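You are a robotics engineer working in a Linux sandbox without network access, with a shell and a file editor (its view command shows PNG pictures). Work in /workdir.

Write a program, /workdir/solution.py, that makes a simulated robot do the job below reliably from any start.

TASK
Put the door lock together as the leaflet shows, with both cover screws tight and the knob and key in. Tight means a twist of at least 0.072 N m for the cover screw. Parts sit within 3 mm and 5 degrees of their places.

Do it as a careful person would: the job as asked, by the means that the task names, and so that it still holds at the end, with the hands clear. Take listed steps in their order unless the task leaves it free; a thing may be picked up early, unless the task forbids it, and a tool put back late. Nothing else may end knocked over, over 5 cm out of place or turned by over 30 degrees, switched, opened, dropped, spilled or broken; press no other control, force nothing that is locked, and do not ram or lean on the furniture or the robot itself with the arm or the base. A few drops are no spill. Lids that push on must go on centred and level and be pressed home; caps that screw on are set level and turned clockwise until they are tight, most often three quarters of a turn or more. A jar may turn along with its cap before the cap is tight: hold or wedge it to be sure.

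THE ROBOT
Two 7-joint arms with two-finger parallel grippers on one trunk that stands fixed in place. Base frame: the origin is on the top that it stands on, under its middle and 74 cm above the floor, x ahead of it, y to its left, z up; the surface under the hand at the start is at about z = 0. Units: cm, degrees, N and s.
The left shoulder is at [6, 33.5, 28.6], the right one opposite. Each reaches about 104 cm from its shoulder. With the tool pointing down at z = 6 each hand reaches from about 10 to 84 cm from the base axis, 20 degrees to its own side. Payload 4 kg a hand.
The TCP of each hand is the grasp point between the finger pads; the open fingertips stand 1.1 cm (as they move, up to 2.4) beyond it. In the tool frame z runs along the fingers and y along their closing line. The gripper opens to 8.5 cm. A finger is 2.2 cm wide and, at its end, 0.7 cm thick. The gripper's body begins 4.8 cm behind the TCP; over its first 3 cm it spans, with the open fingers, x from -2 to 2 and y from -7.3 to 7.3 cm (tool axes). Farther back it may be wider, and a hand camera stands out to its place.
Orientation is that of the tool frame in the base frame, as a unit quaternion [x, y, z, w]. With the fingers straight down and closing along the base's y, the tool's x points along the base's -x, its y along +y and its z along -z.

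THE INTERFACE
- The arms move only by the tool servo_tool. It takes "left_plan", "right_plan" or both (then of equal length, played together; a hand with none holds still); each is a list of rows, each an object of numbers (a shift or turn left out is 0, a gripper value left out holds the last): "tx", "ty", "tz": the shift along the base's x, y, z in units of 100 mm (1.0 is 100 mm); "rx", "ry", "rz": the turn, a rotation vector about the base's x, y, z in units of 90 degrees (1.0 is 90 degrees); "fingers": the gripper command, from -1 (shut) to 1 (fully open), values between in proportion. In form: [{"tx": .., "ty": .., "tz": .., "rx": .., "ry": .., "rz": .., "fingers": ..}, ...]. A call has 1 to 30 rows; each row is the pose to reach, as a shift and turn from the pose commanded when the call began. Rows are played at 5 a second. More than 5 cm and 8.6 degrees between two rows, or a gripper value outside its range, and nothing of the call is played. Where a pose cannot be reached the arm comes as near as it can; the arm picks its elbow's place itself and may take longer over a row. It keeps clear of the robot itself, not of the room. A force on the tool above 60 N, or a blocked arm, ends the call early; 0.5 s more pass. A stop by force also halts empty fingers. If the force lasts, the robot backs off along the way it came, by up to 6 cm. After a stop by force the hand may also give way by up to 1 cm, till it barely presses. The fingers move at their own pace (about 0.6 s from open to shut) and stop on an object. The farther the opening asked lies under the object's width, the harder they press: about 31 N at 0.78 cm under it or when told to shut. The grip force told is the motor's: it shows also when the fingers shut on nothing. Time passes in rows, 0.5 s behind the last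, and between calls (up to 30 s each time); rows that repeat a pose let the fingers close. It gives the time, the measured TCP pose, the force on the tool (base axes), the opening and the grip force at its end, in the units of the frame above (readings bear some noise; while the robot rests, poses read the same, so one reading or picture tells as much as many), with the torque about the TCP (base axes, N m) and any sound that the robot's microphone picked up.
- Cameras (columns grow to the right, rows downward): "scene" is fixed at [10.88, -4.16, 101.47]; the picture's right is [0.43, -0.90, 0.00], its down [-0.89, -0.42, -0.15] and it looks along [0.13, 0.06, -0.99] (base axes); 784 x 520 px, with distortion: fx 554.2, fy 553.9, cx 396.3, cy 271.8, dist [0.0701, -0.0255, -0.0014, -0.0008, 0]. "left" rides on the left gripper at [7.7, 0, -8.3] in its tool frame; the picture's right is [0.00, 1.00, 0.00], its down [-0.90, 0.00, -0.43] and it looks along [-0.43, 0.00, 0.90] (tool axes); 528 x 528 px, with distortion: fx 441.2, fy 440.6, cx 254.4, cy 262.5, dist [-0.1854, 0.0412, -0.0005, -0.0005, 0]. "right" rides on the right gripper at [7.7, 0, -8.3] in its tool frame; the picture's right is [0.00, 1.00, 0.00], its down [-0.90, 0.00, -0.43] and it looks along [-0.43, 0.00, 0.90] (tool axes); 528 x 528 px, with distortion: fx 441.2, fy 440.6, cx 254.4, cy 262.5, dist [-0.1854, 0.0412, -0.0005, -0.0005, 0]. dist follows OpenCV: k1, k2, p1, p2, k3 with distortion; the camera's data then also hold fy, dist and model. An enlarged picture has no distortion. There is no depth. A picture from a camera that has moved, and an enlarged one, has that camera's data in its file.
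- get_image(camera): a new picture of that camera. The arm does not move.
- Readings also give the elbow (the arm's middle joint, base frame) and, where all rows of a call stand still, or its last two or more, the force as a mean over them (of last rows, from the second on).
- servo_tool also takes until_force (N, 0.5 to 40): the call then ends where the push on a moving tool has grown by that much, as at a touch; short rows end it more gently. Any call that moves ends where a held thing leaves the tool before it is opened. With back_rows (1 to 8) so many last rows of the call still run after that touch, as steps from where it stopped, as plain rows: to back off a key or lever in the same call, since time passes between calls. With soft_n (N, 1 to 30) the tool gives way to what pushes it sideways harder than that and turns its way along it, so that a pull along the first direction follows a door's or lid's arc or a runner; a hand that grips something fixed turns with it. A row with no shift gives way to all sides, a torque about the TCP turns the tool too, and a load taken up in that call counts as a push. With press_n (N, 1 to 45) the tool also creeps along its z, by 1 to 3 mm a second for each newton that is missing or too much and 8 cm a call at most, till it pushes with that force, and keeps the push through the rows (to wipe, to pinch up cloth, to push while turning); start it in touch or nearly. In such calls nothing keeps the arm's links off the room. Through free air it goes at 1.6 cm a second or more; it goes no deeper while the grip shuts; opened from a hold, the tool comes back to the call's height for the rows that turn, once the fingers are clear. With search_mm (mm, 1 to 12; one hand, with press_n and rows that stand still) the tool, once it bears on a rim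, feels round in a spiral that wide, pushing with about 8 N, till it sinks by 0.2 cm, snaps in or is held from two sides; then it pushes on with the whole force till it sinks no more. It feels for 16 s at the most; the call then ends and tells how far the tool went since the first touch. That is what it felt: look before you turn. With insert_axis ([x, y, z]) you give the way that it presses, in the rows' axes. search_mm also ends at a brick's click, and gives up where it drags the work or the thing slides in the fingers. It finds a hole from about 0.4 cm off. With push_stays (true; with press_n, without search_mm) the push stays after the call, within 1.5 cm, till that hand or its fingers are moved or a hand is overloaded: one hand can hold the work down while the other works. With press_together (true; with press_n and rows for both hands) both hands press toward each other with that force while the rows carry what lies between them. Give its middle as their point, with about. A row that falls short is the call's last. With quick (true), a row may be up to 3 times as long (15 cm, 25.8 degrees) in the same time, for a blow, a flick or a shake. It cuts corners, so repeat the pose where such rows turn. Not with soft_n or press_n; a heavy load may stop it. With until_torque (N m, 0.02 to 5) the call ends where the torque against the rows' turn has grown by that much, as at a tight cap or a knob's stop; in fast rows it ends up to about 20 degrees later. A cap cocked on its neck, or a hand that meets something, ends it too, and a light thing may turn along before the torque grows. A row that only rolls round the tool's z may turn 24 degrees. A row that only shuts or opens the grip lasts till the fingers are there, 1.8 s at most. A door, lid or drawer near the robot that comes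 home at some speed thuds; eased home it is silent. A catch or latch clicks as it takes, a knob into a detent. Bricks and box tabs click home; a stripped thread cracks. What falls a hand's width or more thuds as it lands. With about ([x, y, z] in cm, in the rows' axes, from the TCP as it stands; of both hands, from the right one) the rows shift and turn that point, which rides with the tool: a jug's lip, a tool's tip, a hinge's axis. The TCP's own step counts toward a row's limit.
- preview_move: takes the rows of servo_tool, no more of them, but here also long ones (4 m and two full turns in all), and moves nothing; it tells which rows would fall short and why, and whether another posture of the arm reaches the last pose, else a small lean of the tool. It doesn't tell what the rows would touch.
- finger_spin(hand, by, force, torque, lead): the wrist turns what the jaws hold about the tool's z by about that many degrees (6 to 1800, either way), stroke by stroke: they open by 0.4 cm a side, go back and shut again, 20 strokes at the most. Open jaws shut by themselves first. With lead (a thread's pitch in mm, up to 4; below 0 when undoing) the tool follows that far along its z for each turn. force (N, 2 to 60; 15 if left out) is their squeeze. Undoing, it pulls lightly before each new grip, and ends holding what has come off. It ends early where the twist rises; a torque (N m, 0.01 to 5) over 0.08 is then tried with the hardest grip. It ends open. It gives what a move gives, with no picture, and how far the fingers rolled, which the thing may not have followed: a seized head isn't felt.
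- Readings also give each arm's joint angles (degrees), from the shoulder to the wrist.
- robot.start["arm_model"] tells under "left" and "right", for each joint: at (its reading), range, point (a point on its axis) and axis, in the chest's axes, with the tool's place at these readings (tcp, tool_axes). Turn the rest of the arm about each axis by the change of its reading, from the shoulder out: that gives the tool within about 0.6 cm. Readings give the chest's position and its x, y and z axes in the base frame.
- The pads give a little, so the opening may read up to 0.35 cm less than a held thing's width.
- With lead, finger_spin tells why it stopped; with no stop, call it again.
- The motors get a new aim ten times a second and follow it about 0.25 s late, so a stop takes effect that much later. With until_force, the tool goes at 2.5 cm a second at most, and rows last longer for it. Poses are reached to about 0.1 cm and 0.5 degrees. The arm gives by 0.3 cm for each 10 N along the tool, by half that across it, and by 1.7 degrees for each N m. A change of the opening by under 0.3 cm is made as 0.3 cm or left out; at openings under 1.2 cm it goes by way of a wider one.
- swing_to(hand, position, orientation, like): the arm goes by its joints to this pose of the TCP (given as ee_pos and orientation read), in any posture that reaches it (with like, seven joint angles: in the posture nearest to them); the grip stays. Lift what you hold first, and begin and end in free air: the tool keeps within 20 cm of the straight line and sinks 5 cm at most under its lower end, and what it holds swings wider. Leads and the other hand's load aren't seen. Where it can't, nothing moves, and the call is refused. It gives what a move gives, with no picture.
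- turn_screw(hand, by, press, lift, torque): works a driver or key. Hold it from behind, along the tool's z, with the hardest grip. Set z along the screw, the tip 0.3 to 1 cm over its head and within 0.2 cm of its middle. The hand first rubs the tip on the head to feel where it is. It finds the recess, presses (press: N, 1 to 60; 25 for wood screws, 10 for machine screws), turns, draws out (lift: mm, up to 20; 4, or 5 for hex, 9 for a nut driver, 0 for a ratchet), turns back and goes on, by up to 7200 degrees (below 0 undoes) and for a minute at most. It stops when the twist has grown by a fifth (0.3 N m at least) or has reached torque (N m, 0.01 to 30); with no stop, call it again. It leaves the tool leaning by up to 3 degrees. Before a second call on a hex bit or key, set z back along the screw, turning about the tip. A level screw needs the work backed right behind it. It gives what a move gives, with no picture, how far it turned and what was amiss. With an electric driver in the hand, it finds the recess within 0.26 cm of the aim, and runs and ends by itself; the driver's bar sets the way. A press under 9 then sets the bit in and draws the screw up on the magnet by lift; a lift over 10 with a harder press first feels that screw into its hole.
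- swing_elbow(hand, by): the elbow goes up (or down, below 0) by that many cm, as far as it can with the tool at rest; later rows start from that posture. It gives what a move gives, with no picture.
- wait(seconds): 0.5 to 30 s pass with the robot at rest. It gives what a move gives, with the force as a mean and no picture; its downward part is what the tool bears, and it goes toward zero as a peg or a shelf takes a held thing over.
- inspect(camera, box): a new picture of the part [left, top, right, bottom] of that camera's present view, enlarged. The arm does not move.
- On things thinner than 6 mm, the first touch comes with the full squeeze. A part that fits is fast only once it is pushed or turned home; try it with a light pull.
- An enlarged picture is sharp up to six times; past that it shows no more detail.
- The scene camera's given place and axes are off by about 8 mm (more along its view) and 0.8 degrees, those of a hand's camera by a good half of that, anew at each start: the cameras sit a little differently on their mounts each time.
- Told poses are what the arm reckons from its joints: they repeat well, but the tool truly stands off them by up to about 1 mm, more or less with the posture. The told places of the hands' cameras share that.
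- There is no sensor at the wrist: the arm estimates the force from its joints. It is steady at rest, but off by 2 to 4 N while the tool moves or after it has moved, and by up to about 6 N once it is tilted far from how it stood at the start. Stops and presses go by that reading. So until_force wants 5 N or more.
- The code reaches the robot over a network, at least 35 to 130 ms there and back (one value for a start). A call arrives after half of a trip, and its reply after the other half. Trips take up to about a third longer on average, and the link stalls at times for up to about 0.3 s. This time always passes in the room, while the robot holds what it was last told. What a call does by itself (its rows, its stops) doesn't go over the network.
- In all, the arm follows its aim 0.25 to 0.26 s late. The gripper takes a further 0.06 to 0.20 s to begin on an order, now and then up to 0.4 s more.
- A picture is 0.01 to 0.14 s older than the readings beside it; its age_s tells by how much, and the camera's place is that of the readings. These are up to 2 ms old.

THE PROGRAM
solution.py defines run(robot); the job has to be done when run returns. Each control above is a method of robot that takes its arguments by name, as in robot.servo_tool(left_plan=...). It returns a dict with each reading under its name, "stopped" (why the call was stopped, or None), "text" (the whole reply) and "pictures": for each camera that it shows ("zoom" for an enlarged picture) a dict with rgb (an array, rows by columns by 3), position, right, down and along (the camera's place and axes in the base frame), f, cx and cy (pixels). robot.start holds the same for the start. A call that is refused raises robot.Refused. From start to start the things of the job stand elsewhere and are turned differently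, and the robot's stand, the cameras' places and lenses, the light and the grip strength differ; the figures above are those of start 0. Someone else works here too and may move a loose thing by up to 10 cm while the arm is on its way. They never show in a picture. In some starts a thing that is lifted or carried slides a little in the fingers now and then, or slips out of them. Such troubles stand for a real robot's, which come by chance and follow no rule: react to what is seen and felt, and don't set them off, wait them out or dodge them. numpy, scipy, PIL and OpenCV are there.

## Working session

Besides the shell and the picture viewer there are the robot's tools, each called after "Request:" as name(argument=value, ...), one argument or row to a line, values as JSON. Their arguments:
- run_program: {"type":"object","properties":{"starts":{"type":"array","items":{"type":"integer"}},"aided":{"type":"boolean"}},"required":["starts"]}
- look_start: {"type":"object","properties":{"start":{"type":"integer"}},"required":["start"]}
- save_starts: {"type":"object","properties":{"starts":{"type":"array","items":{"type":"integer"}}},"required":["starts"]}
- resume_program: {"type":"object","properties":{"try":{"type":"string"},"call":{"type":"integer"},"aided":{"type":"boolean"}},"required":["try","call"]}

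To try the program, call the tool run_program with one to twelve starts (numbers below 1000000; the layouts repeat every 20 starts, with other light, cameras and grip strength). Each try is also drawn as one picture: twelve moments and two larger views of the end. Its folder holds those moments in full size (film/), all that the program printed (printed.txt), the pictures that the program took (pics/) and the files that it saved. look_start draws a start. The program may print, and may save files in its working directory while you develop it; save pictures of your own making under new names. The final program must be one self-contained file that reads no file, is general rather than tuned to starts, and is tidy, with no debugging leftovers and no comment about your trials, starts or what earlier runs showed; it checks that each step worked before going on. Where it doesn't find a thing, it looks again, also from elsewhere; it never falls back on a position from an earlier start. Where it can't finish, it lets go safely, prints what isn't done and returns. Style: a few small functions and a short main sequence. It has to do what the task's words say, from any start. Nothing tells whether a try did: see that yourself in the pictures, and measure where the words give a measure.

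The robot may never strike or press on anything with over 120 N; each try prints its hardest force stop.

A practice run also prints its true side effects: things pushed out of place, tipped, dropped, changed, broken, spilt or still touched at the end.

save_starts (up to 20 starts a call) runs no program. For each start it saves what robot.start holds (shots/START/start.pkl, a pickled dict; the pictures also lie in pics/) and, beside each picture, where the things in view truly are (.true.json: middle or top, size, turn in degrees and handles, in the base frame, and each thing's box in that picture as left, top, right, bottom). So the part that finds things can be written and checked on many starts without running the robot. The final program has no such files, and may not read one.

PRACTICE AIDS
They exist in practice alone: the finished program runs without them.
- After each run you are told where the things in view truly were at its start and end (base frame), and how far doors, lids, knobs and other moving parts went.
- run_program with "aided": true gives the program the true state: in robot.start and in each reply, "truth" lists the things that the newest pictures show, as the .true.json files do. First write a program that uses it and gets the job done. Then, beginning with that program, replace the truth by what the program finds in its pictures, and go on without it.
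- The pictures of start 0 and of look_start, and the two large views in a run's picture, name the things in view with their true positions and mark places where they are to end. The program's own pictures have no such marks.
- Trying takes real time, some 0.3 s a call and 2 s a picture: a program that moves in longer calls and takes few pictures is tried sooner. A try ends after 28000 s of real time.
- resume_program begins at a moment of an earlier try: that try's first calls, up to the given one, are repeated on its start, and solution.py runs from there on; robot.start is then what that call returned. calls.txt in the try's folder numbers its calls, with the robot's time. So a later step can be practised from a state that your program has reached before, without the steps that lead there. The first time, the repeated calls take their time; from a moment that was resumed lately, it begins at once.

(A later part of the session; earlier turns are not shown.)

```bash
cd /workdir; cat dev/g_finding.py
```

```text
# ---------------------------------------------------------------- finding things

LOOKOUTS = [(33, 8), (33, 33), (33, -8), (44, -20), (33, -33), (44, 20), (24, 20), (24, -20), (44, 44), (44, -44)]
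SEARCH_RANGE = 24
CALIBRATION_VIEWS = [(-100, 30, 24), (-80, -15, 22), (0, 5, 26), (80, -15, 22), (100, 30, 21)]
LEVEL = (0.3, 0.3, 0.3, 1, 1, 2)
LOOSE = (0.3, 0.3, 0.5, 5, 5, 4)
AT_REST = (0.3, 0.3, 0.08, 0.1, 0.1, 4)
LYING = (0.3, 0.3, 0.005, 0.1, 0.1, 4)
DRIFT = (0.2, 0.2, 0.1, 0.05, 0.05, 0.4)
ON_PIN = (0.04, 0.04, 0.15, 0.1, 0.1, 1.5)
STANDING = (0.08, 0.08, 0.4, 2, 2, 0.1)
GLIMPSED, SEEN, CLEARLY_SEEN = 0.53, 0.62, 0.72


def go_above(bench, x, y):
    """Takes the nearer hand's camera high above this place and returns the hand."""
    hand = bench.hands[int(y < 0)]
    bench.work_with(hand)
    bench.travel(hand, hand.aiming_at(np.array([x, y, 0]), HIGH + 11, 90 * hand.sign, 25.5))
    return hand


def find_case(bench):
    shape = bench.case.shape
    for x, y in LOOKOUTS:
        view = bench.look(go_above(bench, x, y))
        for _, guess in search(shape, view, pose((x, y, BOARD_TOP)), 22, range(0, 360, 3), 0.25, 2):
            found, share = locate(shape, view, [raised(guess, z) for z in (-0.8, 0, 0.8)], 1, [-1.5, 0, 1.5], LEVEL)
            if share > 0.6:
                return bench.lay_out(pose(found[:3, 3], heading(found[:, 0])))
    raise Unfinished("the lock case was not found")


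def calibrate(bench, hand):
    """Finds how the camera sits on the hand, and where the case lies, from several views of the case."""
    bench.work_with(hand)
    case, corners, sights = bench.case, level(rectangle(-5, 5, -7, 7), 1.5), []
    for turn, pitch, distance in CALIBRATION_VIEWS:
        yaw = heading(case.middle - hand.shoulder) + 180 + hand.sign * turn
        hand.play(bench.route(hand, hand.aiming_at(case.middle, distance, yaw, pitch)))
        view = View(hand.picture(), hand.mount)
        found, share = locate(case.shape, view, [raised(case.pose, z) for z in np.linspace(-1.6, 1.6, 9)], 2.5,
                              [-1, 0, 1], LEVEL)
        if share > 0.6:
            sights.append((view.told, carry(inv(view.camera) @ found, corners)))
    if len(sights) < 4:
        raise Unfinished("the case was not seen well enough")

    def misfit(values):
        lying = carry(case.pose @ pose(values[6:9], values[9]), corners)
        return np.ravel([carry(told @ motion(values[:6]), seen) - lying for told, seen in sights])

    values = least_squares(misfit, np.zeros(10)).x
    hand.mount = motion(values[:6])
    case.pose = hand.case_pose = case.pose @ pose(values[6:9], values[9])


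def register(bench, hand):
    """Measures anew where the lock lies for this hand in its present posture."""
    if norm((hand.pose - bench.case.pose)[:2, 3]) > 13:
        return
    landmark, view = bench.landmark, bench.look(hand)
    found, share = best_fit([refine(landmark.shape, view, landmark.pose, DRIFT, 0.12),
                             locate(landmark.shape, view, [landmark.pose], 0.5, [0], DRIFT)])
    if share > 0.55:
        bench.case.pose = hand.case_pose = found @ inv(landmark.pose) @ bench.case.pose


def recognise(bench, part, view, guess, slack, span):
    """Poses of the part within slack and a span of turns from the guess: each with how well the picture bears it
    out, and with a handicap if it is not a pose at rest."""
    def at_rest(frame):
        return *refine(part.shape, view, bench.rested(part, frame), AT_REST), 0

    if part.tiny and not on_its_side(guess):
        return [(*refine(part.shape, view, raised(guess, z), STANDING, 0.15), 0) for z in (0, 0.2, 0.4, 0.6)]
    (_, near), = search(part.shape, view, guess, slack, part.turns(guess, 0.08, span), 0.08, 1,
                        colour_scores if part.tiny else edge_scores)
    if part.tiny:
        (_, near), = search(part.shape, view, near, 0.4, range(-6, 7, 3), 0.03)
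        found, share = refine(part.shape, view, near, LYING, 0.08)
        (score, _), = search(part.shape, view, found, 0.08, [0], 0.08, 1, colour_scores)
        return [(found, max(share - 0.1, (share + score) / 2), 0)]
    resting, leaning = at_rest(near), refine(part.shape, view, near, LOOSE)
    if not part.flat:
        return [resting, (*leaning, 0.25)]
    if max(resting[1], leaning[1]) < CLEARLY_SEEN:
        leaning = rock(part.shape, view, leaning, LOOSE)
    return [resting, at_rest(leaning[0]), (*leaning, 0.1), (*refine(part.shape, view, guess, LOOSE), 0.12)]


def examine(bench, hand, part, guess, slack, enough=SEEN, height_doubt=0.19):
    """Takes a close look for the part within slack of the guess: its pose, or None, and how clearly it was seen."""
    view = bench.look(hand, carry(guess, part.shape.skin), slack)
    fits = recognise(bench, part, view, guess, slack, 16)
    share, others = max(share - handicap for _, share, handicap in fits), []
    if share < CLEARLY_SEEN or part.name == "follower":
        others += recognise(bench, part, view, guess, slack + 0.5, 360)
    if share > 0.4 and is_wrong_side_up(part, view, best_fit(fits)[0]):
        for roll in (90, 180, 270):
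            rolled = guess @ pose(part.shape.middle, pitch=roll) @ shift(*-part.shape.middle)
            others += recognise(bench, part, view, rolled, slack + 0.5, 30)
    fits += [(found, share, handicap + 0.05) for found, share, handicap in others]
    for found, share, _ in sorted(fits, key=lambda fit: fit[2] - fit[1]):
        found = on_its_pin(bench, part, view, found)
        if (share > enough and has_room(bench, part, found) and not is_a_twin(bench, part, found, height_doubt)
                and not is_edge_on(part, view, found) and not is_wrong_side_up(part, view, found)):
            return found, share
    return None, 0.0


def on_its_pin(bench, part, view, frame):
    """The levers lie alike, one on another. Of one that is seen on their pin, the pose at the height that fits best."""
    seat = bench.case.pose @ part.seat
    if not part.name.startswith("lever") or norm(carry(frame - seat, part.shape.skin)).max() > 0.6:
        return frame
    starts = [raised(seat, height) for height in (-0.3, 0, 0.3)]
    return best_fit(refine(part.shape, view, start, ON_PIN, 0.12, start) for start in starts)[0]


def is_a_twin(bench, part, frame, height_doubt):
    """Whether what was seen at this pose is a known part that looks the same: it is not clearly above that part."""
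    offs = [thing.middle - carry(frame, part.shape.middle) for thing in bench.known() if thing is not part]
    return any(norm(off[:2]) < 0.5 and off[2] > -height_doubt for off in offs)


def is_wrong_side_up(part, view, frame):
    """The bolt looks much the same from both sides but for its pin. Whether that speaks against this pose."""
    pin, over = pin_shape(), tilt_of(frame) > 130
    upright = frame @ part.rests[1] if over and part.name == "dead bolt" else frame
    if part.name != "dead bolt" or len(view.edges(pin, upright)[0]) < 20:
        return False
    _, share = refine(pin, view, upright, (0.1, 0.1, 0.02, 1, 1, 0.1), 0.15)
    return share > 0.3 if over else share < 0.15


def is_edge_on(part, view, frame):
    """Whether a flat part that leans like this would show too little of its face to be told from any straight edge."""
    eye = carry(inv(frame), view.camera[:3, 3]) - part.shape.middle
    return part.flat and abs(eye[2]) < 0.45 * norm(eye) and tipped(part.nearest_rest(frame), frame) > 6


def has_room(bench, part, frame):
    """Whether the part could lie there: in its seat or holder, or else without being inside something."""
    if any(norm((bench.case.pose @ place - frame)[:3, 3]) < 0.7 for place in (part.seat, part.home)
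           if place is not None):
        return True
    doubtful = [part, bench.leaflet, bench.board, *(other for other in bench.parts.values() if other.tiny)]
    return (bench.clearance(part.shape, frame, doubtful) > (-0.2 if part.tiny else -0.4)
            and bench.settle(part, frame, [bench.board]) < 0.7)


def matches(bench, part, view, rest, reach):
    """The scores and poses of the best matches for a part that lies like this, within reach below the camera."""
    cell, found = min(0.2, 0.1 + 0.02 * part.shape.radius), []
    tall = np.ptp(carry(rest, part.shape.skin)[:, 2]) > 1.2 * part.shape.radius
    tiles = 3 if tall and reach > 12 else 1
    for tile in itertools.product((2 * np.arange(tiles) + 1 - tiles) * reach / tiles, repeat=2):
        offset = view.camera[:2, 3] + tile - carry(rest, part.shape.middle)[:2]
        found += search(part.shape, view, shift(*offset, bench.case.pose[2, 3]) @ rest, reach / tiles,
                        part.turns(rest, cell), cell, reach // 2 // tiles ** 2 + 1,
                        colour_scores if part.tiny else edge_scores)
    return [(score, frame) for score, frame in found if score > (0.55 if part.tiny else 0.15)]


def ways_to_lie(part, astray):
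    """The poses to try for a part, each with how far from the camera. A part that has gone astray may lie on any
    side, on top of other things or, if it is flat, against them."""
    rests = part.rests + [raised(rest, 2) for rest in part.rests] if astray else part.rests[:1]
    if part.name == "dead bolt":
        rests += [pose((0, 0, -1), roll=12), pose((0, 0, 1.2), roll=-15)]
    leaning = itertools.product((1, 3), range(-75, 76, 25), (-20, 0, 20)) if astray and part.flat else []
    return ([(rest, SEARCH_RANGE) for rest in rests]
            + [(pose((0, 0, z), 0, pitch, roll) @ shift(*-part.shape.middle), 10) for z, pitch, roll in leaning])


def candidates(bench, part, view, astray):
    """Likely poses of a part, the best first and one for each place."""
    eye, places = view.camera[:3, 3], []
    found = [fit for rest, reach in ways_to_lie(part, astray) for fit in matches(bench, part, view, rest, reach)]
    if part.home is not None and norm((bench.case.pose @ part.home)[:2, 3] - eye[:2]) < SEARCH_RANGE:
        yield bench.case.pose @ part.home
    for _, frame in sorted(found, key=lambda fit: -fit[0]):
        ray = eye - carry(frame, part.shape.middle)
        height = bench.settle(part, frame, None if astray else [bench.board], ray / ray[2])
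        frame = shift(*height * ray / ray[2]) @ frame
        skin = carry(frame, part.shape.skin)
        if (abs(height) < 1.3 and not is_edge_on(part, view, frame) and (astray or has_room(bench, part, frame))
                and all(norm(skin - other).max() > 0.3 for other in places)
                and len(in_sight(skin, eye, view.screens, part.shape)) > 0.4 * len(skin)):
            places.append(skin)
            yield frame


def sightings(bench, hand, part, picture, astray):
    """Examines the likely places of a part in the hand's picture: poses and how clearly it was seen, the best first."""
    seen, view = [], View(picture, hand.mount, bench.screens(hand))
    view.ignore_known_edges()
    for guess in itertools.islice(candidates(bench, part, view, astray), 8 if astray or part.tiny else 4):
        found, share = examine(bench, hand, part, guess, 0.8, height_doubt=1.0)
        if found is not None:
            seen.append((found, share))
            if share > (0.85 if astray and part.flat else CLEARLY_SEEN):
                break
    return sorted(seen, key=lambda sighting: -sighting[1])


def survey(bench):
    """Looks over the table from one place after another till all parts are found, or no place is left."""
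    for x, y in LOOKOUTS:
        if all(part.frame is not None for part in bench.parts.values()):
            return
        hand, unseen = go_above(bench, x, y), []
        picture = hand.picture()
        for part in sorted(bench.parts.values(), key=lambda part: part.tiny):
            if part.tiny and part.frame is not None and not has_room(bench, part, part.pose):
                part.frame = None
            if part.frame is None and not (part.tiny and any(other.tiny for other in unseen)):
                part.pose = next((found for found, _ in sightings(bench, hand, part, picture, astray=False)), None)
                unseen += [part] * (part.frame is None)


def look_closely(bench, hand, part, guess):
    """Looks for a part at this pose from near by, from up to three sides: its pose, or None."""
    middle = carry(guess, part.shape.middle)
    views = [hand.aiming_at(middle, distance, heading(middle - hand.shoulder) + 180 + hand.sign * turn, 10)
             for distance in (21, 28, 36) for turn in (-90, 90, 0)]
    free = [tool for tool in views
            if max(hand.strains([tool])) < 1 and bench.clearance(gripper_shape(FULL_OPENING), tool) > 1.5]
    for tool in free[:3]:
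        bench.travel(hand, tool, FULL_OPENING)
        register(bench, hand)
        found, _ = examine(bench, hand, part, guess, 1.0)
        if found is not None:
            return found
    return None


def look_for(bench, part, lookouts):
    """Finds a part that has gone astray, from one place after another. What is in doubt gets a close look, or two."""
    refuted = []
    for x, y in lookouts:
        hand = go_above(bench, x, y)
        for found, share in sightings(bench, hand, part, hand.picture(), astray=True)[:3]:
            middle = carry(found, part.shape.middle)
            if sum(norm(middle - other) < 1 for other in refuted) < 2:
                sure = share > CLEARLY_SEEN and not part.flat
                part.pose = found if sure else look_closely(bench, hand, part, found)
                if part.frame is not None:
                    return
                refuted.append(middle)
    raise Unfinished(f"the {part.name} was not found")
```

```bash
cd /workdir; cat dev/h_handling.py dev/e_parts.py
```

```text
# ---------------------------------------------------------------- choosing a grip

SPARE_SPOTS = [(-6, 14), (2, 14), (-6, 23), (1, 23), (11, 23)]
LEANS_AFTER_RIGHTING = np.array([33, 27, 40])
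EASY_ENOUGH = 3.2
ROOM_TO_GRIP, ROOM_TO_LET_GO = 1.6, 0.45
# From roomy to tight: the cost, how much wider than the part the fingers open, and the clearance that they need.
SQUEEZES = [(0, ROOM_TO_GRIP, 0.3), (0.3, 0.9, 0.2), (0.6, 0.9, 0.05), (1, 0.6, -0.05), (3, 0.45, -0.12)]


@dataclasses.dataclass
class Move:
    """A way to take a part and bring it to a goal (case frame)."""
    cost: float
    hand: Hand
    hold: Hold
    yaw: float
    lean: float
    goal: np.ndarray = None
    opening: float = FULL_OPENING

    def tool(self, frame):
        return self.hold.tool(frame, self.yaw, self.lean)


def room_at(bench, part, hold, tool, opening):
    """How freely the gripper comes down to this pose."""
    gripper = gripper_shape(round(opening, 1))
    return min(bench.clearance(gripper, raised(tool, height), [part]) for height in (0.35 * hold.low, 1, 2.5, 5))


def effort(hand, tool):
    """A cost that grows steeply as the arm's joints near their limits at this pose."""
    strain = max(*hand.strains([tool, raised(tool, 8)]), 0.7)
    stretched = max(hand.strains([raised(tool, 22)])) > 1.3
    return strain + 10 * max(0, strain - 0.92) + 0.5 * stretched if strain < 1.04 else np.inf


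def setbacks(part, hand, hold, tool):
    """A cost for a grip that is like the ones that have failed at this place."""
    offs = [(other is hand, way is hold, as_six(inv(missed) @ tool)) for other, way, missed in part.missed]
    return sum(0.4 * same_hold + 1.5 * (same_hand and norm(off[3:]) < 25)
               for same_hand, same_hold, off in offs if norm(off[:3]) < 3)


def moves(bench, part, start, goals, holds):
    """The moves from start to one of the goals (cost, pose) that the arms can reach, with the tool's two poses."""
    for hold, hand in itertools.product([hold for hold in holds if goals and hold.suits(start)], bench.hands):
        turn = tipped(start, goals[0][1])
        leans = turn - LEANS_AFTER_RIGHTING if turn > 50 else hold.leans
        for yaw, lean in itertools.product(hold.headings(start), leans):
            taking = hold.tool(start, yaw, lean)
            least = effort(hand, taking)
            fixed = (abs(lean - leans[0]) / 80 + norm(start[:3, 3] - hand.shoulder) / 300
                     + 0.3 * (hold.rough + hold.low) + setbacks(part, hand, hold, taking))
            for onward, goal in goals if least < np.inf else []:
                setting = bench.case.pose @ goal @ inv(start) @ taking
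                cost = (max(least, effort(hand, setting)) + norm((setting @ hand.eye - bench.case.pose)[:2, 3]) / 50
                        + abs(hand.posture(taking)[6] - hand.posture(setting)[6]) / 1500)
                if cost < np.inf:
                    yield Move(fixed + cost + onward, hand, hold, yaw, lean, goal), taking, setting


def sees_it(bench, move, part, start):
    """Whether the hand's camera has a free view of a small part while the fingers come down to it."""
    eye = (raised(move.tool(start), 2) @ move.hand.eye)[:3, 3]
    point = carry(raised(start, -0.1), [part.shape.middle])
    return not part.tiny or len(in_sight(point, eye, bench.screens(move.hand)[:-1], part.shape)) > 0


def plan(bench, part, start, goals, holds=None):
    """The easiest move of the part from start to one of the goals for which the gripper has room, or None."""
    holds = holds or [hold for hold in part.holds if not hold.rough]
    options = sorted(moves(bench, part, start, goals, holds), key=lambda option: option[0].cost)
    for penalty, extra, margin in SQUEEZES:
        cramped = set()
        for move, taking, setting in options:
            width = move.hold.width
            if (id(taking) in cramped or room_at(bench, part, move.hold, taking, width + extra) < margin
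                    or room_at(bench, part, move.hold, taking, width - 0.3) < -0.1
                    or not sees_it(bench, move, part, start)):
                cramped.add(id(taking))
            elif room_at(bench, part, move.hold, setting, width + ROOM_TO_LET_GO) > np.clip(margin, -0.05, 0.05):
                return dataclasses.replace(move, cost=move.cost + penalty, opening=width + extra)
    return None


def free_places(bench, part, rest):
    """Places on the board (case frame) with room for the part to lie in this rest."""
    for (x, y), yaw in itertools.product(SPARE_SPOTS, range(0, 360, 45)):
        place = pose((x, y, 0), yaw) @ shift(*-carry(rest, part.shape.middle)[:2]) @ rest
        frame = bench.case.pose @ place
        if (bench.clearance(part.shape, frame, [part, bench.board]) > 1.5
                and bench.clearance(part.shape, raised(frame, 0.4), [part]) > 0.3):
            yield place


def stages(bench, part, rest, goals, holds=None):
    """The best free places (cost, pose) from which the part, laid there in this rest, can go on to the goals."""
    places = [(move.cost, place) for place in (free_places(bench, part, rest) if goals else [])
              if (move := plan(bench, part, bench.case.pose @ place, goals, holds))]
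    return sorted(places, key=lambda stage: stage[0])[:24]


def anywhere(bench, part):
    """All free places (cost, pose) to let go of the part at, leaning as it does now."""
    return [(2, place) for place in free_places(bench, part, raised(part.pose, 0.3 - part.skin[:, 2].min()))]


def detours(bench, part, goals):
    """Lists of places to lay the part down on, each a move farther from the goals, and at last any free places.
    A flat part that is turned over is righted by way of its last rest."""
    present = part.nearest_rest(part.pose)
    places = stages(bench, part, present, goals) or stages(bench, part, part.rests[0], goals)
    yield places
    for rest in [part.rests[-1], present] if part.flat and on_its_side(present) else [present]:
        places = stages(bench, part, rest, places, part.holds)
        yield places
    yield anywhere(bench, part)


def next_move(bench, part):
    """The part's next move: to its seat, or else to a place that allows a better grip. None if there is none."""
    goals = [(0, goal) for goal in part.goals()]
    direct = plan(bench, part, part.pose, goals)
    if direct and direct.cost < EASY_ENOUGH:
        return direct
    detour = next(filter(None, (plan(bench, part, part.pose, places, part.holds)
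                                for places in detours(bench, part, goals))), None)
    return min(filter(None, (direct, detour)), key=lambda move: move.cost, default=None)


def next_drag(bench, part):
    """A move that drags a lever to where there is most room to grip it, with the fingertips pressed on it: on its
    lower side if they can be."""
    goals = []
    for far, turn in itertools.product((1.2, 1.8, 2.8, 4), range(0, 360, 45)):
        step = carry(pose(yaw=heading(part.pose[:, 1]) + turn), (far, 0, 0))
        *_, end = way = [shift(*share * step) @ part.pose for share in np.linspace(0, 1, 13)]
        if all(bench.clearance(part.shape, raised(frame, 0.15), [part]) > -0.1 for frame in way):
            room = max(min(room_at(bench, part, hold, hold.tool(end, yaw, 0), hold.width + extra) + allowance
                           for extra, allowance in ((0.6, 0), (-0.3, 0.15))) - 0.25 * (hold.depth < 0.1)
                       for hold in part.holds if hold.suits(end) for yaw in hold.headings(end))
            goals.append((far / 10 - 5 * min(room, 0.4), inv(bench.case.pose) @ end))
    slope = part.pose[2, 0]
    presses = [Hold((x * np.sign(-slope), y, 0.3), 0, -1.1 * abs(slope), leans=[0], axis=1, rough=4 * rank)
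               for rank, x in enumerate((1.1, 0.3, -0.3)) for y in (-0.3, 1.2, 3)]
    return plan(bench, part, part.pose, goals, presses)


# ---------------------------------------------------------------- the things on the table

class Thing:
    """Something on the table. Its pose, where known, is kept relative to its holder: the case or a hand."""

    def __init__(self, name, shape):
        self.name, self.shape = name, shape
        self.holder, self.frame = None, None
        self.fringe = -0.08

    @property
    def pose(self):
        return self.frame if self.holder is None or self.frame is None else self.holder.pose @ self.frame

    @pose.setter
    def pose(self, frame):
        self.frame = frame if self.holder is None or frame is None else inv(self.holder.pose) @ frame

    def hand_to(self, holder):
        frame, self.holder = self.pose, holder
        self.pose = frame

    @property
    def middle(self):
        return carry(self.pose, self.shape.middle)

    @property
    def skin(self):
        return carry(self.pose, self.shape.skin)


def on_its_side(frame):
    return tilt_of(frame) > 50


@dataclasses.dataclass
class Hold:
    """A way to grip a part. The pads go to the pinch point, where it is width wide, with their tips depth below it
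    and their middle off it by off_centre. The yaws count from the part's x axis, and the hand tilts with the part;
    or they count from another axis, which has to lie level, and the hand stays plumb. roll is how far the part lies
    turned over about its x axis. For a low hold the fingertips feel for the ground. A rough hold serves only to move
    the part to a better place."""
    pinch: tuple
    width: float
    depth: float
    yaws: tuple = (90, 270)
    leans: tuple = (0, 10, -10, 20, -20, 30, -30)
    axis: int = 0
    roll: float = 0.0
    least_tilt: float = 0.0
    off_centre: float = 0.0
    low: bool = False
    rough: int = 0

    def suits(self, frame):
        lies_right = (not on_its_side(frame @ pose(roll=-self.roll)), abs(frame[2, 1]) < 0.2, on_its_side(frame))
        return lies_right[self.axis] and tilt_of(frame) >= self.least_tilt

    def fits(self, opening):
        less, more = (1.9, 1.0) if self.rough else (0.6, 0.3)
        return max(0.12, self.width - less) < opening < self.width + more

    def headings(self, frame):
        return heading(frame[:, self.axis]) + np.array(self.yaws)

    def tool(self, frame, yaw, lean):
        """The tool's pose on the part lying at frame, at the possible yaw nearest to the given one."""
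        yaw = min(self.headings(frame), key=lambda other: abs(wrap(other - yaw)))
        base = (pose(carry(frame, self.pinch), yaw) if self.axis
                else frame @ pose(self.pinch, roll=-self.roll) @ pose(yaw=yaw - heading(frame[:, 0])))
        sin, cos = np.sin(np.radians(abs(lean))), np.cos(np.radians(lean))
        from_corner = min(1.1, self.depth / (sin + cos if self.low and lean else max(2.5 * sin, 0.01)))
        from_tip = (self.depth - from_corner * sin) / cos
        return base @ pose(pitch=lean) @ DOWN @ shift(np.sign(lean) * (1.1 - from_corner) + self.off_centre, 0,
                                                      from_tip - fingertip(self.width))


class Part(Thing):
    """A thing to be handled. It looks the same after a turn by period. seat is its place in the lock and home its
    holder (both in the case's frame); rests are the ways it may lie on the board, the usual one first. It is let go
    drop above its seat, comes there through the offsets in way_in, and may be off by play (level, in height)."""

    def __init__(self, name, shape, seat, holds, period=360, home=None, rests=(np.eye(4),), drop=0.0, way_in=(),
                 play=(0.25, 0.3)):
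        super().__init__(name, shape)
        self.seat, self.holds, self.period, self.home, self.rests = seat, holds, period, home, list(rests)
        self.drop, self.way_in, self.play = drop, way_in, play
        self.tiny, self.flat = shape.radius < 1.3, np.ptp(shape.skin[:, 2]) < shape.radius
        self.hides_lock = self.flat and shape.radius > 8
        self.fringe = self.fringe if self.flat else 0.35
        self.missed = []

    def goals(self):
        """The poses (case frame) in which it may be let go over its seat."""
        return [self.seat @ pose((0, 0, self.drop), turn) for turn in range(0, 360, self.period)]

    def nearest_rest(self, frame):
        return min(self.rests, key=lambda rest: tipped(rest, frame))

    def turn_between(self, frame, other):
        """About the angle between two poses of it, but for a turn that does not show."""
        return np.degrees(norm((frame - other)[:3, 0 if self.period == 360 else 2:3].T).max())

    def turns(self, frame, cell, span=360):
        """Level turns, close enough together for a search in cells of this size."""
        span = min(span, 360 if on_its_side(frame) else self.period)
        radius = norm(((self.shape.skin - self.shape.middle) @ frame[:3, :3].T)[:, :2]).max()
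        return np.linspace(-span / 2, span / 2, 1 + 2 * int(np.ceil(np.radians(span) * radius / (4 * cell))))


def lock_parts():
    """The parts in the leaflet's order, and the driver."""
    all_round, along = range(0, 360, 20), (0, 180)
    on_side = functools.partial(Hold, yaws=along, axis=2)
    lengthwise = functools.partial(on_side, (0, 0, 1.1), 2.2, 0.33, leans=(0, 12, -12, 24, -24, 33, -33), low=True)
    by_the_ends = [Hold((0, 1.65, 0.15), 5.1, depth, leans=[0], axis=1, least_tilt=tilt, off_centre=off, rough=True)
                   for depth, tilt in ((0.45, 0), (0.05, 15), (-0.1, 15), (-0.25, 45)) for off in (0, -0.6, 0.6)]
    parts = [Part("dead bolt", bolt_shape(), shift(*PIVOT, FLOOR),
                  [Hold((0, 8.95, 1.24), 2.58, 0.44),
                   *(Hold((0, y, 0.15), 1.98, 0.14, leans=[0], low=True, rough=True) for y in (4.9, 0.8)),
                   *(Hold((0, y, 0.84), 2.58, depth, along, axis=1, least_tilt=60, rough=True)
                     for y, depth in ((6.8, 0.6), (8.95, 0))),
                   Hold((0, 8.95, 0.44), 2.58, 0.44, roll=180, rough=True),
                   Hold((0, 7.4, 1.9), 2.58, 0.6, roll=-90, rough=True)],
                  rests=[np.eye(4), pose((0, 0, 1.68), pitch=180), pose((0, 0, 1.29), pitch=90),
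                         pose((0, 0, 1.29), pitch=-90), pose((0, 0, 9.2), roll=-90)])]
    parts += [Part(f"lever {n}", lever_shape(), shift(*PIVOT, FLOOR + 0.17 + 0.3 * n),
                   [Hold((0, 2.3, 0.15), 2.2, 0.42), Hold((0, 2.3, 0.15), 2.2, 0.14, leans=[0], low=True),
                    Hold((0, 1.65, 0.15), 5.1, 0.14, along, leans=[0], low=True, rough=True), *by_the_ends,
                    *(Hold((0, y, 0.15), 2.2, 0.14, leans=[0], low=True, rough=2) for y in (0.8, 4))],
                   home=shift(x, 31.05, 0.8), drop=0.26) for n, x in enumerate((4.4, -1.8, -8), 1)]
    parts += [Part("follower", follower_shape(), shift(*HUB, 0.05),
                   [Hold((0, 0, 1.7), 1.8, 0.5, all_round), on_side((0, 0, 1.65), 1.8, 0.6, rough=True)],
                   rests=[np.eye(4), *(pose((0, 0, 0.93), pitch=90) @ pose(yaw=roll) for roll in (-26, 90, 206))]),
              Part("latch", latch_shape(), shift(HUB[0], -1.96, FLOOR),
                   [Hold((0, 3.65, 0.62), 0.68, 0.35), Hold((0, 0.8, 0.7), 3.72, 0.35, rough=True),
                    Hold((0, 8.8, 1.2), 1.7, 0.6, rough=True)],
                   way_in=[(0.15, -0.8, 1.5), (0.05, -0.1, 1.5), (0, 0, 1.4)]),
              Part("cover", cover_shape(), shift(z=RIM),
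                   [Hold((*HUB, 0.85), 2.58, 0.45, (heading(HUB) + 90, heading(HUB) + 270))],
                   home=shift(-6, -19.5, 1.2))]
    parts += [Part(f"screw {n}", screw_shape(), shift(*hole, 1.2),
                   [on_side((0, 0, 2.06), 0.9, 0.44, low=True),
                    on_side((0, 0, 1.96), 1.2, 0.43, yaws=(25, 155, 205, 335), low=True, rough=True),
                    lengthwise(yaws=(70, 90, 110, 250, 270, 290), rough=True),
                    lengthwise(yaws=(40, 55, 125, 140, 220, 235, 305, 320), rough=2)],
                   period=20, rests=[pose((0, 0, 0.21), pitch=82.7)], drop=0.85, play=(0.5, 0.9))
              for n, hole in enumerate(SCREW_HOLES, 1)]
    parts += [Part("knob", knob_shape(), shift(*HUB, 0.45),
                   [Hold((0, 0, 6), 4.8, 1.4, all_round, leans=(-10, -20, -30, 0)),
                    on_side((0, 0, 6), 4.8, 1.3)], period=90,
                   home=shift(13.5, -4.5, 0.3), rests=[np.eye(4), pose((0, 0, 0.38), pitch=71)]),
              Part("key", key_shape(), shift(*KEYHOLE, 0.05),
                   [Hold((0, 0, 6.05), 0.42, 1.0, along), on_side((0, 0, 6.05), 2.52, 0.2, low=True)],
                   home=shift(13.7, 4, 0.2), rests=[pose((0, 0, 0.6), roll=side * 94) for side in (1, -1)]),
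              Part("driver", driver_shape(), DRIVER_HOME, [Hold((0, 0, 20.2), 4.2, 1.7, [180], leans=[0])],
                   home=DRIVER_HOME)]
    return {part.name: part for part in parts}
```

```bash
cd /workdir; cat dev/d_arm.py dev/f_bench.py
```

```text
# ---------------------------------------------------------------- the arms

DOWN = pose(pitch=180)
FULL_OPENING, HIGH = 8.5, 32.0
UPPER_ARM, FOREARM, WRIST = 42.1, 31.4, 31.0
EASY_ANGLES = np.array([0, 35, 0, 80, 0, 60, 0])
EASY_SPANS = np.array([150, 50, 150, 61, 115, 52, 155])


def fingertip(opening):
    """How far the fingertips stand beyond the TCP."""
    return np.sqrt(32.5 - (opening / 2 - 0.6) ** 2) - 3.28


@functools.cache
def gripper_shape(opening, with_wrist=True):
    shape, tip = Shape(0.5), fingertip(opening)
    for side in (-1, 1):
        inner = side * opening / 2
        shape.slab(rectangle(-1.1, 1.1, inner, inner + side * 0.7), tip - 3.75, tip)
        shape.slab(rectangle(-1.1, 1.1, inner + side * 0.7, inner + side * 1.3), tip - 3.75, tip - 0.6)
        shape.solid(np.r_[level(rectangle(-1.4, 1.4, inner, inner + side * 1.6), tip - 3.6),
                          level(rectangle(-2, 2, inner, inner + side * 3.1), tip - 5.5),
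                          level(rectangle(-2, 2, side * 2, side * 7.3), -7.8)])
    shape.spacing = 1.5
    shape.slab(rectangle(-2, 2, -4.3, 4.3), -9, -4.8)
    if with_wrist:
        shape.slab(rectangle(-5.2, 10, -2, 2), -11, -7.5)
        shape.slab(rectangle(0, 7.5, -4.5, 4.5), -16, -13)
        shape.slab(circle(0, 0, 4.4, 10), -WRIST, -7.8)
        shape.solid(np.r_[level(circle(0, 0, 5, 10), 8 - WRIST), level(circle(0, 0, 10, 10), -WRIST),
                          level(circle(0, 0, 6, 10), -8 - WRIST)])
    return shape


def yaw_and_lean(tool):
    """An orientation as a turn about the vertical from DOWN and a lean (rotation vector) on top of that."""
    _, _, z, w = Rotation.from_matrix((tool @ DOWN)[:3, :3]).as_quat()
    yaw = np.degrees(2 * np.arctan2(z, w))
    return yaw, as_six(pose(yaw=-yaw) @ tool @ DOWN)[3:]


class Dropped(Exception):
    """The thing in a hand has left it."""


class Hand:
    """One arm with its gripper and camera."""

    def __init__(self, robot, side):
        self.robot, self.side, self.reading = robot, side, robot.start
        arm = robot.start["arm_model"][side]
        self.shoulder = np.add(robot.start["chest position"], arm["point"][1])
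        self.sign = 1 if side == "left" else -1
        self.lens = View(robot.start["pictures"][side])
        self.told_mount = inv(self.pose) @ self.lens.told
        self.mount, self.case_pose, self.load, self.hold = np.eye(4), None, None, None

    def read(self, name):
        return np.array(self.reading[f"{self.side}_{name}"], float)

    @property
    def pose(self):
        out = shift(*self.read("ee_pos"))
        out[:3, :3] = Rotation.from_quat(self.read("orientation")).as_matrix()
        return out

    @property
    def opening(self):
        return float(self.read("grip_width"))

    @property
    def eye(self):
        """The camera's pose in the tool frame."""
        return self.told_mount @ self.mount

    def posture(self, tool):
        """The joint angles for a pose of the tool, with the elbow straight up."""
        span = carry(tool, (0, 0, -WRIST)) - self.shoulder
        reach, sign = norm(span), self.sign
        bend = np.arccos(np.clip((reach ** 2 - UPPER_ARM ** 2 - FOREARM ** 2) / (2 * UPPER_ARM * FOREARM), -1, 1))
        lean = np.arccos(span[2] / reach) - np.arctan2(FOREARM * np.sin(bend), UPPER_ARM + FOREARM * np.cos(bend))
        lean, bend = np.degrees([lean, bend])
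        wrist = pose(yaw=heading(span), pitch=lean + bend).T @ tool
        return np.array([-sign * heading(span), lean, 0, bend, sign * heading(wrist[:, 2]), tilt_of(wrist),
                         -sign * heading(wrist[2])])

    def strains(self, poses):
        """How far each joint goes from its easy angle at these poses; past 1 it is close to its limit."""
        return (np.abs([self.posture(tool) - EASY_ANGLES for tool in poses]) / EASY_SPANS).max(axis=0)

    def way(self, start, end, step=3.0):
        """Poses a row apart from start to end, in an arc around the shoulder, turning the way that the wrist can."""
        ends = []
        for tool in (start, end):
            out, (yaw, lean) = tool[:3, 3] - self.shoulder, yaw_and_lean(tool)
            ends.append(np.r_[norm(out[:2]), heading(out), out[2], yaw, lean])
        change = ends[1] - ends[0]
        change[3] = wrap(change[3])
        turns = [change[3]] if abs(change[3]) < 10 else [change[3], change[3] - 360 * np.sign(change[3])]
        ways = []
        for change[3] in turns:
            length = norm([change[0], np.radians(change[1]) * max(ends[0][0], ends[1][0]), change[2]])
            count = int(max(length / step, norm(change[3:]) / min(2.5 * step, 7.5))) + 1
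            ways.append([shift(*self.shoulder) @ pose(yaw=bearing) @ pose((radius, 0, z), yaw - bearing)
                         @ motion([0, 0, 0, *lean]) @ DOWN
                         for radius, bearing, z, yaw, *lean in np.linspace(ends[0], ends[0] + change, count + 1)[1:]])
        return min(ways, key=lambda poses: np.maximum(self.strains(poses), 0.8).sum() + 0.001 * len(poses))

    def rows(self, poses, base, opening=None):
        rows = []
        for tool in poses:
            values = np.r_[(tool - base)[:3, 3] / 10, as_six(tool @ inv(base))[3:] / 90]
            rows.append(dict(zip(("tx", "ty", "tz", "rx", "ry", "rz"), values.tolist())))
            if opening is not None:
                rows[-1]["fingers"] = float(np.clip(2 * opening / FULL_OPENING - 1, -1, 1))
        return {f"{self.side}_plan": rows}

    def play(self, poses, opening=None, **options):
        """Runs through the poses and tells whether nothing stopped the arm."""
        base = self.pose
        for first in range(0, len(poses), 22):
            batch = poses[first:first + 22]
            self.reading = self.robot.servo_tool(**self.rows(batch, base, opening), **options)
            if self.load and not self.hold.fits(self.opening):
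                raise Dropped(f"the {self.load.name} has slipped out of the hand")
            if self.reading["stopped"]:
                return False
            base = batch[-1]
        return True

    def can_follow(self, poses):
        """Whether the arm can keep to these poses, or nearly."""
        text = self.robot.preview_move(**self.rows(poses[::-(len(poses) // 25 + 1)][::-1], self.pose))["text"]
        return all(float(cm) < 1.5 for cm in re.findall(r"short by ([\d.]+) cm", text))

    def move(self, target, step=3.0, opening=None, **options):
        return self.play(self.way(self.pose, target, step), opening, **options)

    def swing_above(self, target):
        """Goes by the joints, if they can, to an easy pose high above the target, with the elbow upright."""
        if self.pose[2, 3] < HIGH - 1:
            self.move(raised(self.pose, HIGH - self.pose[2, 3]))
        inward = (self.shoulder - target[:3, 3]) * (1, 1, 0)
        above = min((shift(*share * inward) @ raised(target, max(0, HIGH - target[2, 3])) for share in (0, 0.1, 0.2, 0.3)),
                    key=lambda tool: max(self.strains([tool]).max(), 0.95))
        with contextlib.suppress(self.robot.Refused):
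            self.reading = self.robot.swing_to(hand=self.side, position=above[:3, 3].tolist(),
                                               orientation=Rotation.from_matrix(above[:3, :3]).as_quat().tolist(),
                                               like=self.posture(above).tolist())

    def is_at(self, target):
        off = as_six(inv(target) @ self.pose)
        return norm(off[:3]) < 0.5 and norm(off[3:]) < 3

    def creep(self, targets, force=6.0):
        """Goes slowly through the targets and tells whether it got there without meeting anything."""
        legs = itertools.pairwise([self.pose, *targets])
        return self.play([tool for start, end in legs for tool in self.way(start, end, 0.25)], until_force=force)

    def feel_in(self):
        """Feels around for the way in under the load, and presses the load down till it sinks no more."""
        self.play([self.pose] * 3, press_n=8, search_mm=2, insert_axis=[0.0, 0.0, -1.0])

    def set_opening(self, opening):
        self.play([self.pose], opening)

    def run_driver(self):
        """Runs the driver in the hand on the screw under its tip and tells whether it ended with the screw tight."""
        self.reading = self.robot.turn_screw(hand=self.side, by=3600, press=10, lift=4, torque=0.12)
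        return "twist has grown" in (self.reading["stopped"] or "")

    def aiming_at(self, point, distance, yaw, pitch=0.0):
        """The tool's pose that has the point in the middle of the camera's view."""
        turned = pose(yaw=yaw, pitch=pitch) @ DOWN
        return shift(*(point - carry(turned @ self.eye, (0, 0, distance)))) @ turned

    def picture(self, points=None, margin=0.0):
        """A picture from the hand's camera, enlarged around the points (base frame) if there are any."""
        if points is None:
            return self.robot.get_image(camera=self.side)["pictures"][self.side]
        in_camera = carry(inv(self.pose @ self.eye), points)
        pixels = np.clip(self.lens.project(in_camera), 0, self.lens.size)
        low, high = pixels.min(axis=0), pixels.max(axis=0)
        rim = margin * self.lens.focal[0] / max(in_camera[:, 2].mean(), 5)
        half = np.clip((high - low).max() / 2 + rim, 44, self.lens.size.min() / 2)
        middle = np.clip((low + high) / 2, half, self.lens.size - half)
        box = np.r_[middle - half, middle + half].round().astype(int).tolist()
        return self.robot.inspect(camera=self.side, box=box)["pictures"]["zoom"]


# ---------------------------------------------------------------- the workbench

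FAR_ENOUGH = 2.0


class Unfinished(Exception):
    """A step of the job could not be done."""


class Bench:
    """The two hands and what is known of the things on the table."""

    def __init__(self, robot):
        self.hands = [Hand(robot, "left"), Hand(robot, "right")]
        self.parts = lock_parts()
        self.case, self.board = Thing("case", case_shape()), Thing("board", board_shape())
        self.leaflet, stand = Thing("leaflet", leaflet_shape()), Thing("stand", stand_shape())
        stand.pose = np.eye(4)
        self.things = [self.case, self.board, self.leaflet, stand, *self.parts.values()]
        self.landmark = self.case

    def lay_out(self, case_pose):
        """Notes where the case lies, and with it the board and the holders on it."""
        self.case.pose = case_pose
        for thing in (self.board, self.leaflet):
            thing.holder, thing.frame = self.case, np.eye(4)
        for part in self.parts.values():
            part.holder, part.frame = self.case, part.home

    def known(self):
        return [thing for thing in self.things if thing.frame is not None]

    def clearance(self, shape, frame, ignore=()):
        """How near a shape at this pose comes to the things."""
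        gap, middle = FAR_ENOUGH, carry(frame, shape.middle)
        for thing in self.known():
            if thing not in ignore and norm(thing.middle - middle) < thing.shape.radius + shape.radius + gap:
                between = inv(thing.pose) @ frame
                gap = min(thing.shape.distance(carry(between, shape.skin), gap),
                          shape.distance(carry(inv(between), thing.shape.skin), gap))
        return gap

    def settle(self, part, frame, below=None, way=(0, 0, 1), size=0.7):
        """How far the part has to go from this pose along the way for its core, of this size, to lie on top of the
        things below it."""
        middle, low, high = carry(frame, part.shape.middle), -4.0, 4.0
        core = middle + (carry(frame, part.shape.skin) - middle) * (size, size, 1)
        below = below or [self.case, self.board, *(other for other in self.parts.values() if other.flat)]
        screens = [(thing.shape, thing.pose, -0.01) for thing in below if thing.frame is not None]
        while high - low > 0.03:
            height = (low + high) / 2
            free = in_sight(core + height * np.array(way), middle + (0, 0, 500), screens, part.shape)
            low, high = (low, height) if len(free) == len(core) else (height, high)
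        return high

    def rested(self, part, frame):
        """The nearest pose in which the part rests: on the board, the table or other things, or in its places."""
        def nearby(place):
            turned = pose(yaw=yaw_and_lean(frame @ inv(place) @ DOWN)[0]) @ place
            off = carry(frame, part.shape.middle) - carry(turned, part.shape.middle)
            return shift(*off[:2], self.case.pose[2, 3]) @ turned

        poses = [nearby(place) for place in (part.seat, part.home)
                 if place is not None and norm((self.case.pose @ place - frame)[:2, 3]) < 1.5]
        for lying in map(nearby, part.rests):
            poses += [raised(lying, height) for height in (0, -BOARD_TOP, self.settle(part, lying, size=0.3))]
        return min(poses, key=lambda other: norm(carry(other - frame, part.shape.skin)).max())

    def route(self, hand, end):
        """The poses up, across and down to the end, no higher than what stands in the way asks for."""
        start, load = hand.pose, hand.load
        movers = [(gripper_shape(round(hand.opening, 1)), np.eye(4))] + ([(load.shape, load.frame)] if load else [])
        for height in np.arange(min(start[2, 3], end[2, 3]), 50, 1.0):
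            up, over = (raised(tool, max(0, height - tool[2, 3])) for tool in (start, end))
            across = [up] + hand.way(up, over)
            if all(self.clearance(shape, tool @ frame, [load]) > 1.2 for tool in across for shape, frame in movers):
                break
        return hand.way(start, up) + across + [over] + hand.way(over, end)

    def travel(self, hand, target, opening=None):
        """Takes a hand to the target and tells whether it got there. Where the arm cannot follow the direct way, or
        has far to go with an empty hand, it goes by its joints, high up."""
        if max(hand.strains([target])) > 1.4:
            return False
        far = not hand.load and np.abs(hand.read("joint angles") - hand.posture(target)).max() > 40
        if far or not hand.can_follow(route := self.route(hand, target)):
            hand.swing_above(target)
            if not hand.can_follow(route := self.route(hand, target)):
                return False
        return hand.play(route, opening)

    def bring(self, hand, target):
        """Takes a hand with its load to the target."""
        if not (self.travel(hand, target) or self.travel(hand, target)):
            raise Unfinished(f"the arm cannot bring the {hand.load.name} to its place")

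    def park(self, hand):
        """Takes a hand to its own side of the table."""
        rest = pose((26, 64 * hand.sign, HIGH), 170 * hand.sign) @ DOWN
        if not hand.is_at(rest):
            self.travel(hand, rest)

    def work_with(self, hand):
        """Parks the other hand. Each arm reckons the places on the table a little differently."""
        self.park(self.hands[hand is self.hands[0]])
        if hand.case_pose is not None:
            self.case.pose = hand.case_pose

    def screens(self, hand):
        """What may stand in the way of the hand's camera."""
        fingers = gripper_shape(round(hand.opening, 1), with_wrist=False)
        return [(thing.shape, thing.pose, thing.fringe) for thing in self.known()] + [(fingers, hand.pose, 0.03)]

    def look(self, hand, points=None, margin=0.5):
        """A view from the hand, enlarged around the points if there are any."""
        return View(hand.picture(points, margin), hand.mount, self.screens(hand))
```

```bash
cd /workdir; cat dev/debug.py; ls runs/043_start13; grep -n "=====" runs/043_start13/log.txt
```

```text
import pickle, time, os, sys, traceback
np.set_printoptions(suppress=True, linewidth=200)
LOG = open('log.txt','a', buffering=1)
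PREVIEW_UNCOUNTED = 0
class Counter:
    n = 0; t = 0
    def __init__(s, r): s._r = r; s.start = r.start; s.Refused = r.Refused
    def __getattr__(s, k):
        f = getattr(s._r, k)
        def g(**a):
            Counter.n += 1
            try: r = f(**a)
            except s.Refused as e: log('  REFUSED', k, str(e)[:150]); raise
            if k == 'preview_move':
                if 'short' in r['text']: log('  PREVIEW', r['text'][:170])
                Counter.n -= PREVIEW_UNCOUNTED; return r
            Counter.t = r.get('t', Counter.t); Counter.last = r
            if r.get('stopped'): log('  STOP', k, str(r['stopped'])[:90])
            return r
        return g
def log(*a): print(f'[{Counter.n}]', *a, file=LOG)
def six(F): return ' '.join(f'{v:.2f}' for v in as_six(F)[:3]) + ' | ' + ' '.join(f'{v:.1f}' for v in as_six(F)[3:])
def dump(name, v, **more):
    pickle.dump(dict(mount=v.mount, pic=v.picture, **more), open(name+'.pkl','wb'))
def _wrap(owner, name, after):
    old = owner[name] if isinstance(owner, dict) else getattr(owner, name)
    def new(*a, **k):
        r = old(*a, **k); after(r, *a, **k); return r
    if isinstance(owner, dict): owner[name] = new
    else: setattr(owner, name, new)
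def _moved(h, T, what):
    e = as_six(inv(T)@h.pose); d = int(np.abs(h.read('joint angles')-h.posture(h.pose)).max())
    if norm(e[:3]) > .25 or norm(e[3:]) > 1 or d > 45: log(what, h.side[0], np.round(T[:3,3],1), 'err %.2f %.1f'%(norm(e[:3]),norm(e[3:])), h.read('joint angles').round().astype(int), 'drift', d)
G = globals(); B = [None]; FITS = []
_wrap(Bench, 'travel', lambda r, b, h, T, *a, **k: _moved(h, T, 'travel'))
def _refined(r, shape, view, frame, *a, **k): FITS.append((shape, [view], frame, r))
_wrap(G, 'refine', _refined)
def _keep(tag):
    if not os.path.isdir('fits'): os.mkdir('fits')
    names = {id(t.shape): t.name for t in B[0].things}; by = {}
    for shape, views, start, (F, s) in FITS:
        for v in views:
            d = by.setdefault(id(v), dict(mount=v.mount, pic=v.picture, fits=[], screens=[(names.get(id(a), 'fingers'), p, m) for a, p, m in v.screens], opening=[h.opening for h in B[0].hands], case=B[0].case.pose, w=min(B[0].hands, key=lambda h: norm(h.pose[:3, 3] - v.told[:3, 3])).opening))
            d['fits'].append((names.get(id(shape)), start, F, s))
    for i, d in enumerate(by.values()):
        pic = dict(d['pic']); pic['png'] = cv2.imencode('.png', pic.pop('rgb'))[1]; d['pic'] = pic
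        pickle.dump(d, open(f'fits/{Counter.n:03d}_{tag}{i}.pkl', 'wb'))
    S = [s for *_, (F, s) in FITS]; FITS.clear()
    return ' '.join(f'{s:.2f}' for s in S) if len(S) < 3 else f'{S[0]:.2f} ({len(S)}: {max(S):.2f}) {S[-1]:.2f}'
def _examined(r, b, h, part, guess, *a, **k):
    FITS[:] = [f for f in FITS if f[0] is part.shape]; sh = _keep('ex'); r, q = r
    log('examine', part.name, h.side[0], sh, six(inv(b.case.pose) @ (guess if r is None else r)), 'NO' if r is None else '%.2f' % q)
_wrap(G, 'examine', _examined)
_old_measure = measure
def measure(b, h, *a, **k):
    FITS.clear(); c0, f0 = b.case.pose, h.load.frame; part = h.load
    r = _old_measure(b, h, *a, **k)
    log('measure', _keep('me'), 'hand', six(inv(f0) @ part.frame), ' off', six(inv(b.case.pose @ part.seat) @ part.pose), 'w %.2f' % h.opening)
    return r
_wrap(G, 'next_move', lambda r, b, part: log('PLAN', part.name, six(inv(b.case.pose) @ part.pose), '->', *((r.goal[:2, 3].round(1), r.hand.side, 'hold', [id(x) for x in part.holds].index(id(r.hold)), np.round([r.yaw, r.lean, r.opening, r.cost], 1)) if r else ['NONE'])))
_wrap(G, 'next_drag', lambda r, b, part: log('DRAG', *((six(r.goal), r.hand.side, r.hold.pinch, r.hold.off_centre, np.round([r.yaw, r.lean, r.opening, r.cost], 1)) if r else ['NONE'])))
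_wrap(G, 'pick', lambda r, b, part, *a: log('pick', r, 'w', [round(h.opening, 2) for h in b.hands]))
_old_open = Hand.set_opening
def _open(h, w):
    _old_open(h, w)
    if w == 0: log('shut', h.opening, h.read('grasp_force'))
Hand.set_opening = _open
_old_creep = Hand.creep
def _creep(h, T, *a, **k):
    s = h.pose; r = _old_creep(h, T, *a, **k); d = B[0].case.pose[:3, :3].T @ (h.pose - T[-1])[:3, 3]
    log('creep %.2f' % (s - T[-1])[2, 3], r, 'left', d.round(2), 'F', h.read('ft_force')); return r
Hand.creep = _creep
_old_feel = Hand.feel_in
def _feel(h):
    s = h.pose; _old_feel(h); log('feel went', (h.pose - s)[:3, 3].round(2), 'F', h.read('ft_force'))
Hand.feel_in = _feel
_wrap(Hand, 'run_driver', lambda r, h: log('driver', r, h.reading['stopped'], h.reading.get('heard')))
_old_fallen = find_fallen
def find_fallen(b, h):
    log('DROPPED', h.load.name, six(inv(b.case.pose) @ h.load.pose), 'w', h.opening, h.reading.get('heard')); return _old_fallen(b, h)
_old_register = register
def register(b, h):
    FITS.clear(); c0 = b.case.pose; r = _old_register(b, h); log(' reg', _keep('rg'), six(inv(c0) @ b.case.pose)); return r
def save(b, tag):
    st = dict(n=Counter.n, start=START[0], mounts=[(h.mount, h.case_pose) for h in b.hands], landmark=b.landmark.name, loads=[h.load and h.load.name for h in b.hands],
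              things={t.name: (t.frame, getattr(t.holder, 'name', getattr(t.holder, 'side', None))) for t in b.things}, reading={k: v for k, v in Counter.last.items() if k != 'pictures'})
    pickle.dump(st, open(f'state_{tag}.pkl', 'wb')); log('=====', tag, 't', Counter.t); FITS.clear()
START = [None]
def begin(robot):
    """A bench, from the saved state named in /workdir/resume.txt when this is a resumed try."""
    r = Counter(robot); name = open('/workdir/resume.txt').read().strip() if robot.start['t'] > 0 else None
    if not name:
        START[0] = robot.start; B[0] = Bench(r); return B[0], None
    st = pickle.load(open(name, 'rb')); r.start = START[0] = st['start']; b = B[0] = Bench(r); Counter.n = st['n']; Counter.last = st['reading']
    by = {**{t.name: t for t in b.things}, **{h.side: h for h in b.hands}, None: None}
    for h, m, l in zip(b.hands, st['mounts'], st['loads']): (h.mount, h.case_pose), h.load, h.reading = m, by[l], {**st['reading'], **robot.start}
    st['things'].setdefault('leaflet', st['things']['board'])
    for t in b.things: t.frame, t.holder = st['things'][t.name][0], by[st['things'][t.name][1]]
    b.landmark = by[st['landmark']]
    return b, name.split('state_')[1][:-4]
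calls.txt
film
film.png
fits
log.txt
pics
printed.txt
solution.py
state_cover.pkl
state_deadbolt.pkl
state_findingtheparts.pkl
state_follower.pkl
state_latch.pkl
state_lever1.pkl
state_lever2.pkl
state_lever3.pkl
18:[69] ===== findingtheparts t 144.3
156:[231] ===== deadbolt t 359.6
172:[256] ===== lever1 t 389.0
188:[284] ===== lever2 t 429.1
204:[309] ===== lever3 t 458.4
239:[384] ===== follower t 590.6
256:[412] ===== latch t 642.7
272:[440] ===== cover t 688.1
```

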